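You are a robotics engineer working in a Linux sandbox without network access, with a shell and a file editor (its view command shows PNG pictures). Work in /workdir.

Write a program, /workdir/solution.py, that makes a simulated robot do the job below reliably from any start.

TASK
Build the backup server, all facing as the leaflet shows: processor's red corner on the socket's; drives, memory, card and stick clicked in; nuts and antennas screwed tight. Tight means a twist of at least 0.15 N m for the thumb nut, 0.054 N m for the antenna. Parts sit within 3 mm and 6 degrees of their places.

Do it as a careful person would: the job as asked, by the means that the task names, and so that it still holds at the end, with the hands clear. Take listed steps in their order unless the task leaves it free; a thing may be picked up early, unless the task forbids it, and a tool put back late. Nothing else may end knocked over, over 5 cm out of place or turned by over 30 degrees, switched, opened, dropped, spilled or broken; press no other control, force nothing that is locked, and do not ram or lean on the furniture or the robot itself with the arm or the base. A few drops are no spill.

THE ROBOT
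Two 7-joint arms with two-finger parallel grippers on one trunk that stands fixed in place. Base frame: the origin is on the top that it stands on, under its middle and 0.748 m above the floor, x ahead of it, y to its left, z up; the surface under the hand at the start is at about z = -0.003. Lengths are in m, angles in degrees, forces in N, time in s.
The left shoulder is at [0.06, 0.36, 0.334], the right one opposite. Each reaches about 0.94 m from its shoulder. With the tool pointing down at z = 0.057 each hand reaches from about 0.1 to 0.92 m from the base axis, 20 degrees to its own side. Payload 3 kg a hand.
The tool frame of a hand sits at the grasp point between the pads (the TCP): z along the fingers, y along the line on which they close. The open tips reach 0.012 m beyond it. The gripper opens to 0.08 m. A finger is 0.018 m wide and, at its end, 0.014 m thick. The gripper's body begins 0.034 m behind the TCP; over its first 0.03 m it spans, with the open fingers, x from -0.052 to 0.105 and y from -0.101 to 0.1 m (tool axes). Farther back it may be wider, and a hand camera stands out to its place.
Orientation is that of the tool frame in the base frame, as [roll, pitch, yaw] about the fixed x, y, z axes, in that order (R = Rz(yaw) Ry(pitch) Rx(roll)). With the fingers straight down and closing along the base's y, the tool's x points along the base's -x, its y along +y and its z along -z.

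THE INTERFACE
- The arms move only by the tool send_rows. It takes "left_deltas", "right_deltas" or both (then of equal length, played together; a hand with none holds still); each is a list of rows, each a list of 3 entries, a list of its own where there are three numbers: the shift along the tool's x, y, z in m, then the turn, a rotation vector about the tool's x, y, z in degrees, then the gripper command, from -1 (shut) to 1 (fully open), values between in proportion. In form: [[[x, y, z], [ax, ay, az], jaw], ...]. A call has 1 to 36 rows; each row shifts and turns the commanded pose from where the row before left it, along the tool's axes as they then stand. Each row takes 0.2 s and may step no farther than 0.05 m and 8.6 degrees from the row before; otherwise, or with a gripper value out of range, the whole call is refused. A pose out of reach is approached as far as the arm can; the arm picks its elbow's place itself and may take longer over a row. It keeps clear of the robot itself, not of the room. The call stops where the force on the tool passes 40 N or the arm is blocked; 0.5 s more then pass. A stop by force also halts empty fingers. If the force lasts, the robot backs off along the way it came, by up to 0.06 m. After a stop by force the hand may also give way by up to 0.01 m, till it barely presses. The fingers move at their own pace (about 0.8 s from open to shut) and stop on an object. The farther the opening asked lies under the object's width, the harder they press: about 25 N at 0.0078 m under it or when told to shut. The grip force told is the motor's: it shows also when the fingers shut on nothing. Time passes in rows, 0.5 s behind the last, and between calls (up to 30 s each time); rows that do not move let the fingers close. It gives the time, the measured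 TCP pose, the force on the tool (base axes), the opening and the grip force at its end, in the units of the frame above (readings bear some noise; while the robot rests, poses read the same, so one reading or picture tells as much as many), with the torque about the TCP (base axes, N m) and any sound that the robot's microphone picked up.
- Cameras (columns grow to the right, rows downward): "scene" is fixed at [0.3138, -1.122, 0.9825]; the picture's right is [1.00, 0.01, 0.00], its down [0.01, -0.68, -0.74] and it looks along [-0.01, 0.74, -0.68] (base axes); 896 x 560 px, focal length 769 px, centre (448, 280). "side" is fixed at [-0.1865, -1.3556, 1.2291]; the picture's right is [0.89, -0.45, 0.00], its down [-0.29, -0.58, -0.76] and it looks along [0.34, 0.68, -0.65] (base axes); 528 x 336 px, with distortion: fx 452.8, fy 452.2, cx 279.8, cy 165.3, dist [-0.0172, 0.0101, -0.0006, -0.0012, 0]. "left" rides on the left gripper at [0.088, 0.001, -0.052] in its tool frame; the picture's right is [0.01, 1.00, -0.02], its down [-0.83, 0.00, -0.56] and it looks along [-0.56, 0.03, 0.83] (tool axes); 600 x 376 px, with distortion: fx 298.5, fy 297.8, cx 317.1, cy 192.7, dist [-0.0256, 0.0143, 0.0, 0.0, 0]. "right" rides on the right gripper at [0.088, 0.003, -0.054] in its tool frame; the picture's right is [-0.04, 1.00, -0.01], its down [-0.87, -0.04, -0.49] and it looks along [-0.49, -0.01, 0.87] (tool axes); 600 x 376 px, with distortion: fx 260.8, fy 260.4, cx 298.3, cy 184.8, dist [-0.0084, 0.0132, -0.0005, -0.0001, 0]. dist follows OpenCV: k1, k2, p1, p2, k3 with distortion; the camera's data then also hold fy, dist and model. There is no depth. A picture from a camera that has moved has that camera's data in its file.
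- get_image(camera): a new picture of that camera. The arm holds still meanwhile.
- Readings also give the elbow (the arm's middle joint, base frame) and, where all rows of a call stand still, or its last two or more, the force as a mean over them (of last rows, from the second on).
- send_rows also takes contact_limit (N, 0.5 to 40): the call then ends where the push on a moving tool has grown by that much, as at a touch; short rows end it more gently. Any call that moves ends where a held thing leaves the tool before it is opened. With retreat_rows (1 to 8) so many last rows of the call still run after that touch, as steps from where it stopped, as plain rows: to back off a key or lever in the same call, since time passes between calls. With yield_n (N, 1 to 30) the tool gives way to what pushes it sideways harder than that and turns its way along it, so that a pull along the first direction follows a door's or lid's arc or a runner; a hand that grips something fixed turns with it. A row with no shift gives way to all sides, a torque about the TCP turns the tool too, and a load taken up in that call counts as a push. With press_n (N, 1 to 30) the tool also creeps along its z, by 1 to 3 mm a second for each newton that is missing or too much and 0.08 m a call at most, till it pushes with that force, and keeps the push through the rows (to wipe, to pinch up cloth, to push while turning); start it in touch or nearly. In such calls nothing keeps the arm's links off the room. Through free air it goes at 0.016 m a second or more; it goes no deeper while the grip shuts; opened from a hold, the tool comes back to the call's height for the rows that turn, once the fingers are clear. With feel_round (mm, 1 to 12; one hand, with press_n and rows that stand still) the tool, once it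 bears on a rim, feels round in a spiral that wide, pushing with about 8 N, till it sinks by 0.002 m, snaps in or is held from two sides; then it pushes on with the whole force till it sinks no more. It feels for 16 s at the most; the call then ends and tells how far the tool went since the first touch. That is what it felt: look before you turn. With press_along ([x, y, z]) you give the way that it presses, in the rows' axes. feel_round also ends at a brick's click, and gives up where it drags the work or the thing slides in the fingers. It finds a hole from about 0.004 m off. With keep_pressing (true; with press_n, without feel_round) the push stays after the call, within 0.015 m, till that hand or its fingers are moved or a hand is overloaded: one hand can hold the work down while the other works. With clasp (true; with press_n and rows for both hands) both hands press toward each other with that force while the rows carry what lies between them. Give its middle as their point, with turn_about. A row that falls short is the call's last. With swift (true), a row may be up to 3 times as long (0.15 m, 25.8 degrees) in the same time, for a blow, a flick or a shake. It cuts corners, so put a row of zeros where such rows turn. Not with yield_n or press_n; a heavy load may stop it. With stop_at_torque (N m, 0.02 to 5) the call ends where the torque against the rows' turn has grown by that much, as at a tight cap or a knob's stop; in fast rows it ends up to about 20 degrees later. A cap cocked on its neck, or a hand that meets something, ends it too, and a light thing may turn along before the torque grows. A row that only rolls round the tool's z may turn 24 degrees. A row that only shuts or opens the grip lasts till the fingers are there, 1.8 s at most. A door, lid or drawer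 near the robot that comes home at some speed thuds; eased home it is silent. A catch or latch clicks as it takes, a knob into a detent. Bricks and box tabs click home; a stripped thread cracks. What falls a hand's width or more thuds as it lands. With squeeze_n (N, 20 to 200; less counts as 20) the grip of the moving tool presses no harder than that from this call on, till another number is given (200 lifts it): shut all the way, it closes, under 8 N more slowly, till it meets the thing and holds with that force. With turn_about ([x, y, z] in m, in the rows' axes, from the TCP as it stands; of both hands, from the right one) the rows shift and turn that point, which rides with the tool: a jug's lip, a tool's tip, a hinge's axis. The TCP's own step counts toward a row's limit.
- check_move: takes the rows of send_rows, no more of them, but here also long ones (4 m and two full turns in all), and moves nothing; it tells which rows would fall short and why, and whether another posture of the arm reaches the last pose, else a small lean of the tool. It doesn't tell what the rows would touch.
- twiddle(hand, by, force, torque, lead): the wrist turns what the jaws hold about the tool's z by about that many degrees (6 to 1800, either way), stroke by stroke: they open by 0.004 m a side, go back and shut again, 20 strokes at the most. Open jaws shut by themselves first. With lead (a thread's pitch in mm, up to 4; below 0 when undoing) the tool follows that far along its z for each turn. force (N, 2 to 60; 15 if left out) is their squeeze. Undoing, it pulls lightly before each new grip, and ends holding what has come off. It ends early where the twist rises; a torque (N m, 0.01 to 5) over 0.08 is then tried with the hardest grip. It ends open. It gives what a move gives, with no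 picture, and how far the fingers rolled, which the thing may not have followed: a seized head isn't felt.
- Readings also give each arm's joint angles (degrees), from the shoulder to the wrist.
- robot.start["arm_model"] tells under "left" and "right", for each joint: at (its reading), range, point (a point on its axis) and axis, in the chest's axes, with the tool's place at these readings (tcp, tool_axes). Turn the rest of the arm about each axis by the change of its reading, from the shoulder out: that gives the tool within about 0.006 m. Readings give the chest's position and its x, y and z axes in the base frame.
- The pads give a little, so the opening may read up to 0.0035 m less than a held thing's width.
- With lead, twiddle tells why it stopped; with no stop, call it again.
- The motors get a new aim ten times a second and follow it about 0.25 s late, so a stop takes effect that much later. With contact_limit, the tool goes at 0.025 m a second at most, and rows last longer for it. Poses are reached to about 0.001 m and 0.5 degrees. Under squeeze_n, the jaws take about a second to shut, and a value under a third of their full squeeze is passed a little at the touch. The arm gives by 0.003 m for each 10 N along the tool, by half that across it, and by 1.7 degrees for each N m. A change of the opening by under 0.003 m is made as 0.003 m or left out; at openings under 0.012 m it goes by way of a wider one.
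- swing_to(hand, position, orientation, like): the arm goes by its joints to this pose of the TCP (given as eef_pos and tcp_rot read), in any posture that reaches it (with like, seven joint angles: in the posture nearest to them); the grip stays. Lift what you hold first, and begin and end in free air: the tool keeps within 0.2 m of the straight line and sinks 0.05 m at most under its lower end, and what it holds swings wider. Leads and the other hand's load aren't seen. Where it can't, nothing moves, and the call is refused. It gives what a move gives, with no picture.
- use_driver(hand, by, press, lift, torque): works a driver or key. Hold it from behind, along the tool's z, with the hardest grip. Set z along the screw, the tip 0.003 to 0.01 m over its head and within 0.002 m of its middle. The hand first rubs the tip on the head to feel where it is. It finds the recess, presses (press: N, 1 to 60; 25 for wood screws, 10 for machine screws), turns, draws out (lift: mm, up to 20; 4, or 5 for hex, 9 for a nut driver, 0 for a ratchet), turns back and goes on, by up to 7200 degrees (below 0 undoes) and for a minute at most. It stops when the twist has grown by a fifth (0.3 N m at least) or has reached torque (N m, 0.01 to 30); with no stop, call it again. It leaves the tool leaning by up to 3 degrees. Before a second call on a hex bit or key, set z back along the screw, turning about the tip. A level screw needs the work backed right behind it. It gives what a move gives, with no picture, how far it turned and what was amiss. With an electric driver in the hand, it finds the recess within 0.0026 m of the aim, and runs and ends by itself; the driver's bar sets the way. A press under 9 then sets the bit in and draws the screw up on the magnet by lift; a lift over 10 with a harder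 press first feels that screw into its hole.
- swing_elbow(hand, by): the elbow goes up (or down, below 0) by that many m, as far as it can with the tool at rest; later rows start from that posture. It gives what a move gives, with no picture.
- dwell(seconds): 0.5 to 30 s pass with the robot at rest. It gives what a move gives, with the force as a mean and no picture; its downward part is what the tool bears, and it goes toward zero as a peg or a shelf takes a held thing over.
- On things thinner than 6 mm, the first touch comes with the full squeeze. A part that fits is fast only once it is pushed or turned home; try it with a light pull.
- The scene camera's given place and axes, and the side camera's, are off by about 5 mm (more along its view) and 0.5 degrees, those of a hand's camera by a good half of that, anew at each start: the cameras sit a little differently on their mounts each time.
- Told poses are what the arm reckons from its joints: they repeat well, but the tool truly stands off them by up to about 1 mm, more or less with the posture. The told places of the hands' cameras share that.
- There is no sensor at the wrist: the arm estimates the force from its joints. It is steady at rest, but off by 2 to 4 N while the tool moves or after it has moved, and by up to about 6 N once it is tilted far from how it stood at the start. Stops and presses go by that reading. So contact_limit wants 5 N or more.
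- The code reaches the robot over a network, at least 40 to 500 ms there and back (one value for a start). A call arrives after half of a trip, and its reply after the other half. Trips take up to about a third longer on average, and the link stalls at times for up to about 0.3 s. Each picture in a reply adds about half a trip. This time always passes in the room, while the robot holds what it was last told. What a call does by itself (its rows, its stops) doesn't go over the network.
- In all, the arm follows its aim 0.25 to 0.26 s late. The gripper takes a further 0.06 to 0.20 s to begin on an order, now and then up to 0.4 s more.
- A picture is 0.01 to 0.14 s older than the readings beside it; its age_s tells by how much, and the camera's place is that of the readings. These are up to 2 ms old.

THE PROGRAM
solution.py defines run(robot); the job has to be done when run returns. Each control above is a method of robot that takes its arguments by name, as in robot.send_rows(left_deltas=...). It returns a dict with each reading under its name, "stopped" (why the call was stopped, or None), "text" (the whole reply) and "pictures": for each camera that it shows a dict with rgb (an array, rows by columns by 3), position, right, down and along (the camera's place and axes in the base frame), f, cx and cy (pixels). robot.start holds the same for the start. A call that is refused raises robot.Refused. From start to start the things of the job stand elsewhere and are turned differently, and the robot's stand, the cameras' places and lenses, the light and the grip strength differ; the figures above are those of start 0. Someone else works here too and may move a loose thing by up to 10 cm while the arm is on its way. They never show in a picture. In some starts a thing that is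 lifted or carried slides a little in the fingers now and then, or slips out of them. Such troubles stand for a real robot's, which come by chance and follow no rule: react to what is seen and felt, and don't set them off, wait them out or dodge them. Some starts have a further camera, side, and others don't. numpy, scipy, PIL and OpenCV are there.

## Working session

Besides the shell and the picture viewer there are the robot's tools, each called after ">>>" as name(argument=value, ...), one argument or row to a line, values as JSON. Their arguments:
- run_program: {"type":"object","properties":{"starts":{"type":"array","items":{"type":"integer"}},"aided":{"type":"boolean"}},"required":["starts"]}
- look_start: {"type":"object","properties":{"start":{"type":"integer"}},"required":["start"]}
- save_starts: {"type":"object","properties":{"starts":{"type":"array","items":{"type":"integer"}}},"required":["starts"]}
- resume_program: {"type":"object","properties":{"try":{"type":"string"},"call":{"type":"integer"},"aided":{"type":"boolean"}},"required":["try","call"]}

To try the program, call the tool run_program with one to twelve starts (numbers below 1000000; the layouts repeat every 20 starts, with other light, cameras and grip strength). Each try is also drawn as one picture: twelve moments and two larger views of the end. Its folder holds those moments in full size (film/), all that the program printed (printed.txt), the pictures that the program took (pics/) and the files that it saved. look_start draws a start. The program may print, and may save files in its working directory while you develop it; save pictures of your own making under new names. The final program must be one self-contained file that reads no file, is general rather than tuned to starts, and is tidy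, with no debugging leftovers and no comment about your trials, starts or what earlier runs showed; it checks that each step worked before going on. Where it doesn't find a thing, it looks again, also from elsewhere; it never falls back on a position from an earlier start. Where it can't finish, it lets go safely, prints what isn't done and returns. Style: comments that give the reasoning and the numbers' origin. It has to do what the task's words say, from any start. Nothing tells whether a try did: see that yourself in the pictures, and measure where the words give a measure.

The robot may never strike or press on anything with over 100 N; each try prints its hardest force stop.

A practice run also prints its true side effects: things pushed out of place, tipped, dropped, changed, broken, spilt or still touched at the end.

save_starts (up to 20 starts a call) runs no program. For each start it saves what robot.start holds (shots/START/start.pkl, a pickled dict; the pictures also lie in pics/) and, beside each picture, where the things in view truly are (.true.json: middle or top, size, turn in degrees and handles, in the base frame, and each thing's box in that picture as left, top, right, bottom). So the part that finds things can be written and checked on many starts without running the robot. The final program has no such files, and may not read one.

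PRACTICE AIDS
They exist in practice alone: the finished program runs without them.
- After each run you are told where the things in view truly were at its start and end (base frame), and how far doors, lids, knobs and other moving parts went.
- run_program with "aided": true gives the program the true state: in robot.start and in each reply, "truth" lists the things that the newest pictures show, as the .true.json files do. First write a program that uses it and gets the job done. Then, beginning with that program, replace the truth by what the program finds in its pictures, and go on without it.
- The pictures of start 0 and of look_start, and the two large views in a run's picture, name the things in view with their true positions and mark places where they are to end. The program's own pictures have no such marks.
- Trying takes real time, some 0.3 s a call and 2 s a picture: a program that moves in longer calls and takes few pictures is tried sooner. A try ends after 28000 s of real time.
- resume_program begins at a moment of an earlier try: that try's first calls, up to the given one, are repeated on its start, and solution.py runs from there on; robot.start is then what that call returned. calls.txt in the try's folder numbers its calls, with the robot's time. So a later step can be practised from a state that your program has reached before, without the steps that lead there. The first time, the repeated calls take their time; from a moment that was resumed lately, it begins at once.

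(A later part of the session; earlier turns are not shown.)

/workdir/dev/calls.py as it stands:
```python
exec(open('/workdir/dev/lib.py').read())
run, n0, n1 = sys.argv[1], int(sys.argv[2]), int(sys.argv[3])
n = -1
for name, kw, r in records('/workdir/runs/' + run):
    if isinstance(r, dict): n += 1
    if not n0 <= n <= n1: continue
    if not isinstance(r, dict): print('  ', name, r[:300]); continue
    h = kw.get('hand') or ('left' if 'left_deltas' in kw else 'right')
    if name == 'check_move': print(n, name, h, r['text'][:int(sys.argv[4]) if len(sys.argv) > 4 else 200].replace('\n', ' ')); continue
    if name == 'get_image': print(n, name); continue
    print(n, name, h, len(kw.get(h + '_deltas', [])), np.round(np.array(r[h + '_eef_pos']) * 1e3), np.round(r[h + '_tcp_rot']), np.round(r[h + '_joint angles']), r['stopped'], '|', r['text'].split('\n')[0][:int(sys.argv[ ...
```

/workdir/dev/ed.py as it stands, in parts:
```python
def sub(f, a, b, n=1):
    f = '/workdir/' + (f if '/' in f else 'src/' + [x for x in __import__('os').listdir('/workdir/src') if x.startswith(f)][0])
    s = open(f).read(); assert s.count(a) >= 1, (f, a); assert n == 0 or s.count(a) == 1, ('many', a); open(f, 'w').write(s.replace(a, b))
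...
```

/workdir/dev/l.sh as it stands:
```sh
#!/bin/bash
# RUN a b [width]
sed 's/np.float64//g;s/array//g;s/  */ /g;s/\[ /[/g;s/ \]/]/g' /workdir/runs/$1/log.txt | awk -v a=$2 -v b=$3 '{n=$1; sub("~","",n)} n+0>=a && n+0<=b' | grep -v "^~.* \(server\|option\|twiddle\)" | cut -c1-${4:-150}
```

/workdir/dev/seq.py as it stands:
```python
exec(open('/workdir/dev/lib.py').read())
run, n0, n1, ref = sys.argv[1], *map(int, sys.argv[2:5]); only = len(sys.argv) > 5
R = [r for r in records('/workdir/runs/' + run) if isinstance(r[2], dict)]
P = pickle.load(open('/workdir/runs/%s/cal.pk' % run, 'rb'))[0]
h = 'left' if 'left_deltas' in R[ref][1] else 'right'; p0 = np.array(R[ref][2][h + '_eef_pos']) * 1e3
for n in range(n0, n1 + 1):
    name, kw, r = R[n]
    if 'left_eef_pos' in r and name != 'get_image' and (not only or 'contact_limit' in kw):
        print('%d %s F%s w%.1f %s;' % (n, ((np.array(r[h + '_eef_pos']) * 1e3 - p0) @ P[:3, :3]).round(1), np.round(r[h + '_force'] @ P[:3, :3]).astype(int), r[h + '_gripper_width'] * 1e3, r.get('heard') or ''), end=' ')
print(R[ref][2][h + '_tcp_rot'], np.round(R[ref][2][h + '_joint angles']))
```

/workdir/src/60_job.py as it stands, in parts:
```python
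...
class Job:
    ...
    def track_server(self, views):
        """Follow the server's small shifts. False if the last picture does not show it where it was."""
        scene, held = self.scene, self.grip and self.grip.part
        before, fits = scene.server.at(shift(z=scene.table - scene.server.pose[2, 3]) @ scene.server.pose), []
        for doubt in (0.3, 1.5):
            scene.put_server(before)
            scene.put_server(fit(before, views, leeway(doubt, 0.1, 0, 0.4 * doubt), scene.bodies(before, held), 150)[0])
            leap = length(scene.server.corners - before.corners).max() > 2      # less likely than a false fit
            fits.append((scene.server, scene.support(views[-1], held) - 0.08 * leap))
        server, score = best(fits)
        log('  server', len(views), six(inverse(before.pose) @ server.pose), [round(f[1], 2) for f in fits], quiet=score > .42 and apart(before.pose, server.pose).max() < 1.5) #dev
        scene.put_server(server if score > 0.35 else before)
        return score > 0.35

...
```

```bash
cd /workdir && bash dev/l.sh 046_start259 455 510 170 | head -24; python3 dev/calls.py 046_start259 468 492 230 | sed 's/  */ /g;s/| time.*//' | head -30; echo; bash dev/l.sh 046_start244 940 1010 170 | head -24;  python3 dev/calls.py 046_start244 970 988 230 | sed 's/  */ /g;s/| time.*//' | head -24
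```

```text
470 run down [0.3 0.6 0.7] 
472 == thumb nut [544. 148. 5.] 757s
473 to table ((12, (4.8)), 22, 20, ([0. , 2.8, 7.8, 69.3, 69.3, -69.3]))
479 located 2 [-0.5 -0.6 -0.2 -0. 0.8 -0.] 0.48 0.27 90 [1. 0.6 0.1] y0 t90 
~482 pre 0.44 [1. 0.6 0.1] y0 t90
~484 width 19.2 21.5 29.5 [-2. 1.1 5.1]
487 open place [450. 220. 6.]
492 TROUBLE no hand gets it to its seat
495 == thumb nut [450. 220. 12.] 809s
496 pick (26, (6.5)) left w 22 lean 15 [-0. 4.7 7.8 58.1 58.1 -75.7]
502 located 2 [-0.6 0.1 -0.2 -0. -0.9 0.] 0.51 0.27 90 [0.2 0.6 -0.4] y0 t90 
~505 pre 0.5 [0.2 0.6 -0.4] y0 t90
507 width 19.2 22.0 30.2 [-1.3 1.4 0.5]
~510 untwist 50 [25. 19. 3. 147. 83. 7. -115.] [3. -17. 17. 158. 30. 31. -66.]
468 send_rows left 1 [262. -84. 79.] [180. 0. 159.] [ 96. 21. -28. 139. 23. 25. 28.] None 
469 send_rows left 1 [263. -84. 79.] [180. 0. 159.] [ 96. 21. -28. 139. 23. 25. 28.] None 
470 send_rows left 8 [262. -83. 79.] [-180. 0. -21.] [ 60. 18. 5. 140. -4. 22. -132.] None 
471 send_rows left 1 [262. -84. 79.] [180. 0. -20.] [ 60. 18. 5. 139. -4. 23. -132.] None 
472 send_rows left 8 [262. -84. 125.] [180. 0. -20.] [ 59. 11. 7. 140. -3. 29. -133.] None 
473 check_move left every row is in reach
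474 check_move left every row is in reach
475 send_rows left 22 [544. 149. 73.] [-180. 0. 119.] [ 40. 24. -15. 131. 15. 26. -48.] None 
476 get_image
477 check_move left every row is in reach
478 send_rows left 8 [544. 149. 72.] [180. 0. 174.] [ 52. 26. -26. 130. 25. 28. 0.] None 
479 get_image
480 send_rows left 1 [544. 148. 72.] [180. 0. 174.] [ 52. 27. -26. 130. 25. 28. 0.] None 
481 send_rows left 4 [544. 148. 37.] [180. -0. 174.] [ 49. 32. -22. 129. 28. 25. -2.] None 
482 get_image
483 send_rows left 8 [544. 148. 8.] [180. 0. 174.] [ 47. 36. -19. 127. 31. 22. -4.] None 
484 send_rows left 1 [544. 148. 7.] [-180. 0. 174.] [ 46. 36. -19. 127. 31. 22. -4.] None 
485 send_rows left 28 [543. 148. 31.] [-180. 0. 174.] [ 49. 32. -22. 128. 29. 24. -2.] None 
486 swing_to right 0 [ 259. -690. 340.] [-180. 0. 120.] [-58. -29. -1. 147. -1. 62. 2.] None 
487 swing_to right 0 [ 260. -690. 340.] [-180. -0. 120.] [ 13. -61. -57. 142. -48. 85. 42.] None 
488 check_move left every row is in reach
489 send_rows left 14 [450. 220. 44.] [180. -0. 120.] [ 36. 18. -13. 151. 18. 12. -53.] None 
490 send_rows left 24 [450. 220. 16.] [-180. 0. 120.] [ 32. 23. -7. 150. 21. 8. -56.] stopped in row 22 (left hand): the force on the tool changed by as much as was asked; the commanded pose now lies on the row's line, as far along as the tool got 
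491 send_rows left 1 [450. 220. 16.] [-180. 0. 120.] [ 32. 23. -7. 150. 21. 8. -56.] None 
492 send_rows left 10 [449. 220. 70.] [-180. 0. 120.] [ 38. 12. -16. 153. 12. 16. -49.] None 

~940 pre 0.75 [0.4 0.5 0.1] y0 t0
~942 width 65.1 65.0 27.4 [0.5 0.6 -0.7]
~945 held 0.71 0.71 [0.2 0.7 0.8 0.1 0.1 0.1] [-0.8 0.3 -0.] y0 t1
~947 held 0.68 0.68 [-0.1 0.6 0.8 0.4 0.2 -0.] [-1.4 0.5 0.4] y0 t1
~949 entered 1 [0.4 -0.5 -4.9]
954 pick (132, (2.6)) left w 16 lean 30 [-0. -11.8 16.5 -46.7 -46.7 -80.9]
960 located 2 [0.8 0.8 -0.7 0. 0. -0.] 0.54 0.27 90 [-0.4 -0.6 0.3] y-1 t90 
~963 pre 0.58 [-0.4 -0.6 0.3] y-1 t90
~965 width 16.0 16.0 27.2 [-1.3 -1.9 0.9]
980 open place [450. 280. 3.]
988 TROUBLE no hand gets it to its seat
991 == boot stick [450. 280. 10.] 1811s
~993 untwist 190 [20. 4. -10. 156. -99. 18. -44.] [6. -40. 12. 158. -20. 42. -120.]
994 pick (11, (15.5)) left w 16 lean 0 [0. -8.9 24. -69.3 69.3 69.3]
1000 located 2 [-0. -0.8 0.5 0. -0.4 0.2] 0.55 0.27 90 [-0.3 0.1 -0.9] y-1 t90 
~1003 pre 0.57 [-0.3 0.1 -0.9] y-1 t90
~1005 width 16.0 16.0 26.8 [-1.1 -0.9 0.9]
1009 meeting 16 [0. 0. 48.1 -124.7 -124.7 -5.4] [379.9 11.7 307.4 0.3 -72.4 164.6]
970 check_move left left hand would fall short: row 2, 3, 4, 5, 6, 7, 8, 9, 10, 11, 12, 13, 14, 15, 16, 17, 18, 19, 20, 21, 22, 23, 24, 25, 26, 27, 28, 29, 30, 31, 32, 33, 34, 35, 36 (row 2: the arm would meet the other arm; short by 0.035 m and 2.0 
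971 check_move left left hand would fall short: row 2, 3, 4, 5, 6, 7, 8, 9, 10, 11, 12, 13, 14, 15, 16, 17, 18, 19, 20, 21, 22, 23, 24, 25, 26, 27, 28, 29, 30, 31, 32, 33, 34, 35, 36 (row 2: the arm would meet the other arm; short by 0.035 m and 2.0 
972 check_move left left hand would fall short: row 2, 3, 4, 5, 6, 7, 8, 9, 10, 11, 12, 13, 14, 15, 16, 17, 18, 19, 20, 21, 22, 23, 24, 25, 26, 27, 28, 29, 30, 31, 32, 33, 34, 35, 36 (row 2: the arm would meet the other arm; short by 0.035 m and 2.0 
973 check_move left left hand would fall short: row 2, 3, 4, 5, 6, 7, 8, 9, 10, 11, 12, 13, 14, 15, 16, 17, 18, 19, 20, 21, 22, 23, 24, 25, 26, 27, 28, 29, 30, 31, 32, 33, 34, 35, 36 (row 2: the arm would meet the other arm; short by 0.035 m and 2.0 
974 check_move left left hand would fall short: row 2, 3, 4, 5, 6, 7, 8, 9, 10, 11, 12, 13, 14, 15, 16, 17, 18, 19, 20, 21, 22, 23, 24, 25, 26, 27, 28, 29, 30, 31, 32, 33, 34, 35, 36 (row 2: the arm would meet the other arm; short by 0.035 m and 2.0 
975 check_move left left hand would fall short: row 2, 3, 4, 5, 6, 7, 8, 9, 10, 11, 12, 13, 14, 15, 16, 17, 18, 19, 20, 21, 22, 23, 24, 25, 26, 27, 28, 29, 30, 31, 32 (row 2: the arm would meet the other arm; short by 0.035 m and 2.0 degrees; another
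976 check_move left left hand would fall short: row 2, 3, 4, 5, 6, 7, 8, 9, 10, 11, 12, 13, 14, 15, 16, 17, 18, 19, 20, 21, 22, 23, 24, 25, 26, 27, 28, 29, 30, 31, 32, 33, 34, 35, 36 (row 2: the arm would meet the other arm; short by 0.035 m and 2.0 
977 check_move left left hand would fall short: row 2, 3, 4, 5, 6, 7, 8, 9, 10, 11, 12, 13, 14, 15, 16, 17, 18, 19, 20, 21, 22, 23, 24, 25, 26, 27, 28, 29, 30, 31, 32, 33, 34, 35, 36 (row 2: the arm would meet the other arm; short by 0.035 m and 2.0 
978 check_move left left hand would fall short: row 2, 3, 4, 5, 6, 7, 8, 9, 10, 11, 12, 13, 14, 15, 16, 17, 18, 19, 20, 21, 22, 23, 24, 25, 26, 27, 28, 29, 30, 31 (row 2: the arm would meet the other arm; short by 0.035 m and 2.0 degrees; another pos
979 check_move left left hand would fall short: row 2, 3, 4, 5, 6, 7 (row 2: the arm would meet the other arm; short by 0.035 m and 2.0 degrees; another posture of the arm reaches the last pose)
980 swing_to right 0 [ 260. -690. 340.] [180. 0. 120.] [ 13. -61. -57. 142. -48. 85. 42.] None 
981 check_move left every row is in reach
982 send_rows left 36 [ 443. -237. 171.] [-180. -29. -2.] [ 50. 34. 12. 98. -49. 43. -86.] None 
983 send_rows left 36 [511. 70. 171.] [-180. -28. 16.] [ 32. 9. 2. 137. -56. 26. -81.] None 
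984 send_rows left 36 [443. 276. 83.] [-180. -30. 30.] [ 18. 8. -8. 154. -105. 18. -38.] None 
985 send_rows left 4 [443. 276. 51.] [180. -30. 30.] [ 18. 15. -6. 150. -114. 19. -27.] None 
986 send_rows left 24 [443. 276. 23.] [180. -30. 30.] [ 19. 21. -7. 147. -119. 20. -19.] stopped in row 22 (left hand): the force on the tool changed by as much as was asked; the commanded pose now lies on the row's line, as far along as the tool got 
987 send_rows left 1 [443. 276. 23.] [180. -30. 30.] [ 19. 21. -7. 147. -119. 20. -19.] None 
988 send_rows left 7 [443. 276. 64.] [180. -30. 30.] [ 20. 12. -9. 152. -110. 18. -31.] None 
```

```bash
cd /workdir && bash dev/l.sh 046_start259 800 1180 190 | grep -v " option" | head -90
```

```text
811 twiddle [0.8 1.3 0.6] the twist at the wrist rose to the torqu 42.0
815 twiddle [-0.5 0.5 0.4] the twist at the wrist rose to the torqu 2.0
817 == boot stick [363. -450. 28.] 1509s
~825 located 2 [1. -0.2 0.4 0. 0. -3.5] 0.47 0.27 0 [0.2 -0.1 0.7] y3 t0 
~828 pre 0.55 [0.2 -0.1 0.7] y3 t0
~830 width 7.2 7.0 29.8 [-1. -2. 3.5]
856 not entered [0.3 0.5 4.4] [-0.5 0.2 4.5] [-0.3 -0.1 4.7] [-0.2 0.2 4.2] [1.1 -1. -2.8] y0 t3
868 STOP stopped in row 5 (right hand): the force on the tool passed its limit at 40 N (the readings are from after the None [281. -207. 82.]
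870 STOP stopped in row 5 (right hand): the force on the tool passed its limit at 40 N (the readings are from after the None [280. -206. 83.]
888 not entered [-0.3 0.6 3.8] [-0.2 0.1 4.2] [-0.3 -0.2 4.1] [0.6 0.6 3.9] [1.7 -0.8 -3.] y0 t4
930 STOP stopped in row 5 (right hand): the force on the tool passed its limit at 40 N (the readings are from after the None [280. -208. 83.]
936 STOP stopped in row 5 (right hand): the force on the tool passed its limit at 40 N (the readings are from after the None [282. -208. 82.]
936 not entered [-0.6 0.6 4.5] [-0. 0.5 4.5] [-0.4 -0.2 4.6] [-0.5 0.7 4.1] [0.9 -0.1 -3.] y0 t3
936 open place [460. 10. 20.]
938 STOP stopped in row 12 (right hand): the held thing left the tool; the commanded pose is now the measured one thud [281. -208. 176.]
938 TROUBLE stopped in row 12 (right hand): the held thing left the tool; the commanded pose
939 == boot stick None 1695s
957 found boot stick 0.63 (([0.75, 0.71]), ([262.8, -277.6, 3.7, -101.4, 41.1, 101.4]), '[-0.3 -0.3 -0.2] y0 t90')
957 MAKE ROOM
957 == hard drive [264. -356. 52.] 1708s
~969 broadside
~972 located 3 [0.7 0.7 -0. 0. 0. 0.1] 0.7 0.27 0 [0.2 -0.3 0.] y0 t0 [0.26, -0.14]
~975 pre 0.76 [0.2 -0.3 0.] y0 t0
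~977 width 68.4 68.5 29.9 [-1.8 -0.2 1.2]
~980 held 0.78 0.78 [0.3 -0.5 0.3 -0.6 0. -0.1] [1.4 0.3 0.7] y0 t0
~982 held 0.67 0.67 [0.1 -0.3 0.3 -0.3 0. 0.] [0.8 0.7 0.8] y0 t0
~984 entered 1 [-0.3 -0.4 -4.5]
988 MAKE ROOM
988 == hard drive [332. -348. 52.] 1798s
~996 broadside
~999 located 3 [0.4 0.5 0.1 -0. -0. -0.2] 0.6 0.27 0 [0.4 -1.1 0.] y0 t0 [0.32, -0.15]
~1002 pre 0.63 [0.4 -1.1 0.] y0 t0
~1004 width 68.4 68.5 30.1 [-0.6 0. 1.1]
~1007 held 0.72 0.73 [-0.3 -0.4 -0.3 -0.4 0.1 0.] [0.4 0.4 0.5] y0 t0
~1009 held 0.69 0.69 [-0.2 0.9 -0.7 0.6 0. -0.1] [0.9 0.2 -0.2] y0 t0
~1011 entered 1 [-0.2 -0.6 -5.1]
1015 MAKE ROOM
1015 == hard drive [381. -346. 52.] 1847s
~1022 untwist 190 [-58. -29. -1. 146. -0. 63. 2.] [10. -43. -7. 154. -5. 70. -175.]
~1028 located 2 [0.1 -0.1 0.3 -0. 0. -0.1] 0.64 0.27 0 [0.7 0.4 0.] y0 t0 [0.3, 0.0]
~1031 pre 0.71 [0.7 0.4 0.] y0 t0
~1033 width 68.4 68.5 29.6 [-2.2 -1.8 3.6]
~1036 held 0.65 0.65 [1. 0.5 -0.2 0.6 -0.5 0.] [0.6 0.1 -0.2] y0 t1
~1038 held 0.5 0.5 [1. 1. 0.3 1. -0.4 0.1] [0.2 0.2 0.6] y0 t1
1048 entered 5 [-0.2 -0.1 -0.5] [-0.3 0.1 -1.2] [-0. -0.7 -0.6] [-1.1 -0.2 -4.9]
1056 to table ((95, (3.5)), 50, 17, ([-5.8, 0. , 25.2, 61.5, 80.2, 80.2]))
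1063 located 2 [0.2 0.4 0.2 -0.3 0. 0.] 0.7 0.27 90 [-0.5 -0.9 -0.4] y42 t90 
~1066 pre 0.56 [-0.5 -0.9 -0.4] y42 t90
1067 TROUBLE the fingers do not get round it
1070 == boot stick [244. -260. 4.] 1962s
1071 to table ((120, (4.0)), 50, 17, ([-5.8, 0. , 25.2, 61.5, 80.2, 80.2]))
1077 located 2 [0.2 -0.2 0.1 -0. -0. 0.] 0.7 0.27 90 [-0.6 -0.7 -0.5] y47 t90 
~1080 pre 0.59 [-0.6 -0.7 -0.5] y47 t90
~1083 width 50.0 50.5 30.4 [-1.7 -0.1 0.9]
1086 open place [450. 290. 3.]
1093 TROUBLE no hand gets it to its seat
1096 == boot stick [450. 290. 11.] 2030s
1100 pick (42, (16.1)) right w 7 lean 0 [-3.9 0. 25.2 0. 90. 0.]
1107 located 2 [-0.1 0.2 0.6 -0.3 0. 0.] 0.57 0.27 90 [-0.9 0.5 0.1] y88 t90 
~1110 pre 0.57 [-0.9 0.5 0.1] y88 t90
~1112 width 7.2 7.0 29.6 [-0.7 -4.7 7.2]
1139 open place [460. 80. 3.]
1145 TROUBLE no hand gets it to its seat
1148 == boot stick [460. 80. 11.] 2102s
1149 pick (37, (16.0)) right w 7 lean 0 [-3.9 0. 25.2 0. 90. 0.]
1155 located 2 [10.2 0.6 -0.8 0.1 -12.1 2.8] 0.54 0.27 78 [-0.7 0.3 1.] y-13 t77 
~1158 pre 0.61 [-0.7 0.3 1.] y-13 t77
~1160 width 7.2 7.0 30.0 [-1.2 -1.3 4.2]
1164 meeting 17 [0. 0. 52.9 -124.7 -124.7 -5.4] [381.4 -14.4 308.8 -37.4 33.1 87.8]
1171 offered 2 [-1.1 0.5 -0.4 -1. 0. -1.6] 0.56 [0.1 -1.2 0.9] y2 t45
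~1175 width 16.8 17.0 30.3 [-0.4 1.2 0.8]
```

```bash
cd /workdir; python3 dev/calls.py 046_start259 1112 1120 900 | sed 's/  */ /g;s/| time.*//;s/row [0-9, ]*(/(/' | cut -c1-260; python3 dev/calls.py 046_start244 965 969 900 | sed 's/  */ /g;s/| time.*//;s/row [0-9, ]*(/(/' | cut -c1-260; python3 dev/seq.py 046_start259 835 935 837 only | cut -c1-2600; bash dev/l.sh 046_start259 831 838 200
```

```text
1112 send_rows right 1 [451. 290. 16.] [ 180. 0. -150.] [ 44. 67. 23. 64. -27. 54. 40.] None 
1113 send_rows right 28 [450. 290. 39.] [ 180. 0. -150.] [ 44. 64. 23. 66. -25. 55. 40.] None 
1114 swing_to left 0 [260. 690. 340.] [ 180. 0. -120.] [-58. -29. -1. 146. -1. 62. 2.] None 
1115 check_move right every row is in reach
1116 check_move left left hand would fall short: (row 15: the arm would meet the other arm; short by 0.038 m and 4.0 degrees; no clear posture reaches the last pose from here)
1117 check_move right every row is in reach
1118 check_move left left hand would fall short: (row 23: the arm would meet the other arm; short by 0.005 m and 2.0 degrees; no clear posture reaches the last pose from here)
1119 check_move right every row is in reach
1120 check_move left left hand would fall short: (row 15: the arm would meet the other arm; short by 0.039 m and 4.0 degrees; no clear posture reaches the last pose from here)
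965 send_rows left 1 [ 338. -386. 23.] [-180. -30. -10.] [ 69. 67. 6. 63. -47. 45. -87.] None 
966 send_rows left 28 [ 338. -386. 46.] [180. -30. -10.] [ 67. 64. 10. 65. -51. 48. -85.] None 
967 swing_to right 0 [ 260. -690. 340.] [-180. 0. 120.] [-58. -29. -1. 146. -0. 63. 2.] None 
968 check_move left left hand would fall short: (row 2: the arm would meet the other arm; short by 0.035 m and 2.0 degrees; another posture of the arm reaches the last pose)
969 check_move left left hand would fall short: (row 2: the arm would meet the other arm; short by 0.035 m and 2.0 degrees; another posture of the arm reaches the last pose)
838 [  0.    0.6 -12.6] F[ 3 -2  3] w6.8 ; 840 [ -0.3   0.4 -12.5] F[ 3 -1  0] w6.8 ; 842 [ -0.1   0.  -12.3] F[ 2 -2  2] w6.8 ; 844 [  0.1   0.4 -12.8] F[ 3 -1  3] w7.2 ; 846 [ -0.5   0.3 -12.6] F[ 4 -1  2] w7.2 ; 848 [  0.4  -0.1 -12.7] F[4 0 4] w7.2 ; 850 [ -0.3   1.3 -13. ] F[ 1 -1  4] w7.2 ; 852 [ -1.   -0.8 -12.8] F[ 1 -2  3] w7.2 ; 854 [  0.8   0.6 -12.9] F[ 2 -2  1] w7.2 ; 856 [ -1.3   0.7 -13.4] F[3 0 3] w7.2 ; 862 [ -0.3   0.7 -13.3] F[ 2 -3  2] w7.2 ; 864 [ -0.2   0.2 -12.9] F[ 2 -3  2] w7.2 ; 866 [ -0.3  -0.1 -13. ] F[ 3 -1  3] w7.2 ; 868 [  0.6   0.6 -13.2] F[ 3 -2  2] w7.2 ; 870 [ -1.4   0.2 -12.8] F[ 2 -2  3] w7.2 ; 872 [  1.    0.1 -12.9] F[ 4 -1  2] w7.2 ; 874 [ -0.7   1.2 -13.4] F[2 0 3] w7.2 ; 876 [ -1.5  -0.3 -13.1] F[ 3 -1  3] w7.2 ; 878 [  0.4   0.8 -13.2] F[ 3 -1  4] w7.2 ; 880 [ -1.8   0.5 -13.3] F[ 3 -1  3] w7.2 ; 882 [  0.   -0.8 -13.2] F[ 4 -1  2] w7.2 ; 884 [  0.    1.7 -13.4] F[ 2 -2  3] w7.2 ; 886 [ -1.5  -0.3 -13.3] F[2 0 2] w7.2 ; 888 [  1.2   0.4 -13.2] F[ 3 -1  3] w7.2 ; 894 [ -0.5   0.9 -12.5] F[ 2 -2  4] w6.8 ; 896 [  0.1   0.7 -12.5] F[ 0 -3  3] w6.8 ; 898 [ -0.3   0.  -12.4] F[ 3 -1  2] w7.2 ; 900 [ -0.4   0.9 -12.9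] F[ 2 -1  3] w7.2 ; 902 [ -1.2   0.4 -13. ] F[ 2 -1  3] w6.8 ; 904 [  0.7   0.2 -12.9] F[ 1 -2  3] w6.8 ; 906 [ -0.6   1.2 -13.3] F[2 0 4] w7.2 ; 908 [ -1.   -0.4 -12.7] F[3 0 4] w7.2 ; 910 [  0.9   0.3 -13.1] F[3 0 4] w7.2 ; 912 [ -1.4   0.2 -13.3] F[ 3 -1  3] w7.2 ; 914 [  0.4  -0.6 -12.6] F[ 2 -1  2] w7.2 ; 916 [ -0.6   1.5 -13.2] F[ 2 -1  3] w7.2 ; 918 [ -1.3  -0.2 -12.8] F[3 0 3] w7.2 ; 920 [  1.2  -0.2 -12.9] F[ 2 -1  4] w7.2 ; 922 [ -1.3   1.7 -13.3] F[ 1 -3  3] w7.2 ; 924 [ -0.3  -1.2 -12.9] F[ 2 -1  3] w7.2 ; 926 [  1.5   1.3 -13.2] F[ 2 -2  2] w7.2 ; 928 [ -2.4  -0.1 -13.5] F[ 3 -1  4] w7.2 ; 930 [  1.2  -0.6 -12.9] F[2 0 3] w7.2 ; 932 [ -0.9   2.  -12.9] F[ 4 -1  3] w7.2 ; 934 [ -1.8  -0.9 -13.1] F[ 2 -1  3] w7.2 ; [179.8, -35.1, -67.9] [  6.  -5.  43. 167. -43.  43. -25.]
```

```bash
cd /workdir && python3 - <<'E'
exec(open('dev/ed.py').read())
sub('60', '''False if the last picture does not show it where it was."""
        scene, held = self.scene, self.grip and self.grip.part
''', '''False if the last picture does not show it where it was."""
        scene, held = self.scene, self.grip and self.grip.part
        if not views:
            return False
''')
E
grep -n "def untwist" -A22 src/60_job.py | head -26; grep -n "def track_server" -A6 src/60_job.py; rm -rf /tmp/src_v14; cp -r src /tmp/src_v14; bash dev/build.sh rec.py log.py
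```

```text
75:    def untwist(self, onwards=None):
76-        """Swing into the plain posture, and on to over a further pose, high enough for the 50 mm that a swing may sink.
77-
78-        Led by rows towards its shoulder or away from it, an arm twists, and from there it does not get far.
79-        Right beside the shoulder there is no room to swing, so from there the hand goes outwards, too.
80-        """
81-        arm, twisted = self.working, abs(self.working.joints[2]) > 50 or abs(self.working.joints[4]) > 70
82-        for farther, more in itertools.product((0, 60, 110), (50, 120, 190)) if twisted or onwards is not None else ():
83-            height = self.clear_height(arm, arm.aim, self.grip) + more
84-            here, there = (arm.raised(pose, height, farther) for pose in (arm.aim, arm.aim if onwards is None else onwards))
85-            if all(self.scene.room(self.moving(arm, pose, self.grip), self.grip and self.grip.part) > 40
86-                   for pose in arm.route(here, there)[::-2]):
87-                before = np.round(arm.joints) #dev
88-                arm.follow(self.way(arm, arm.aim, here, self.grip), 3 * GENTLE_STEP)
89-                got = arm.pose[2, 3] - here[2, 3] #dev
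90-                if twisted and not arm.swing(here) and arm.pose[2, 3] > CLEAR_HEIGHT:
91-                    arm.swing(arm.pose)                         # it is caught at the trunk on its way up
92-                if onwards is not None:
93-                    arm.swing(there)
94-                log('  untwist', farther, more, round(got), before, np.round(arm.joints), quiet=abs(arm.joints[2]) < 50 and not farther) #dev
95-                return
96-        if twisted or onwards is not None: log('  NO UNTWIST', twisted, arm.pose[:3, 3].round()) #dev
97-
224:    def track_server(self, views):
225-        """Follow the server's small shifts. False if the last picture does not show it where it was."""
226-        scene, held = self.scene, self.grip and self.grip.part
227-        if not views:
228-            return False
229-        before, fits = scene.server.at(shift(z=scene.table - scene.server.pose[2, 3]) @ scene.server.pose), []
230-        for doubt in (0.3, 1.5):
```

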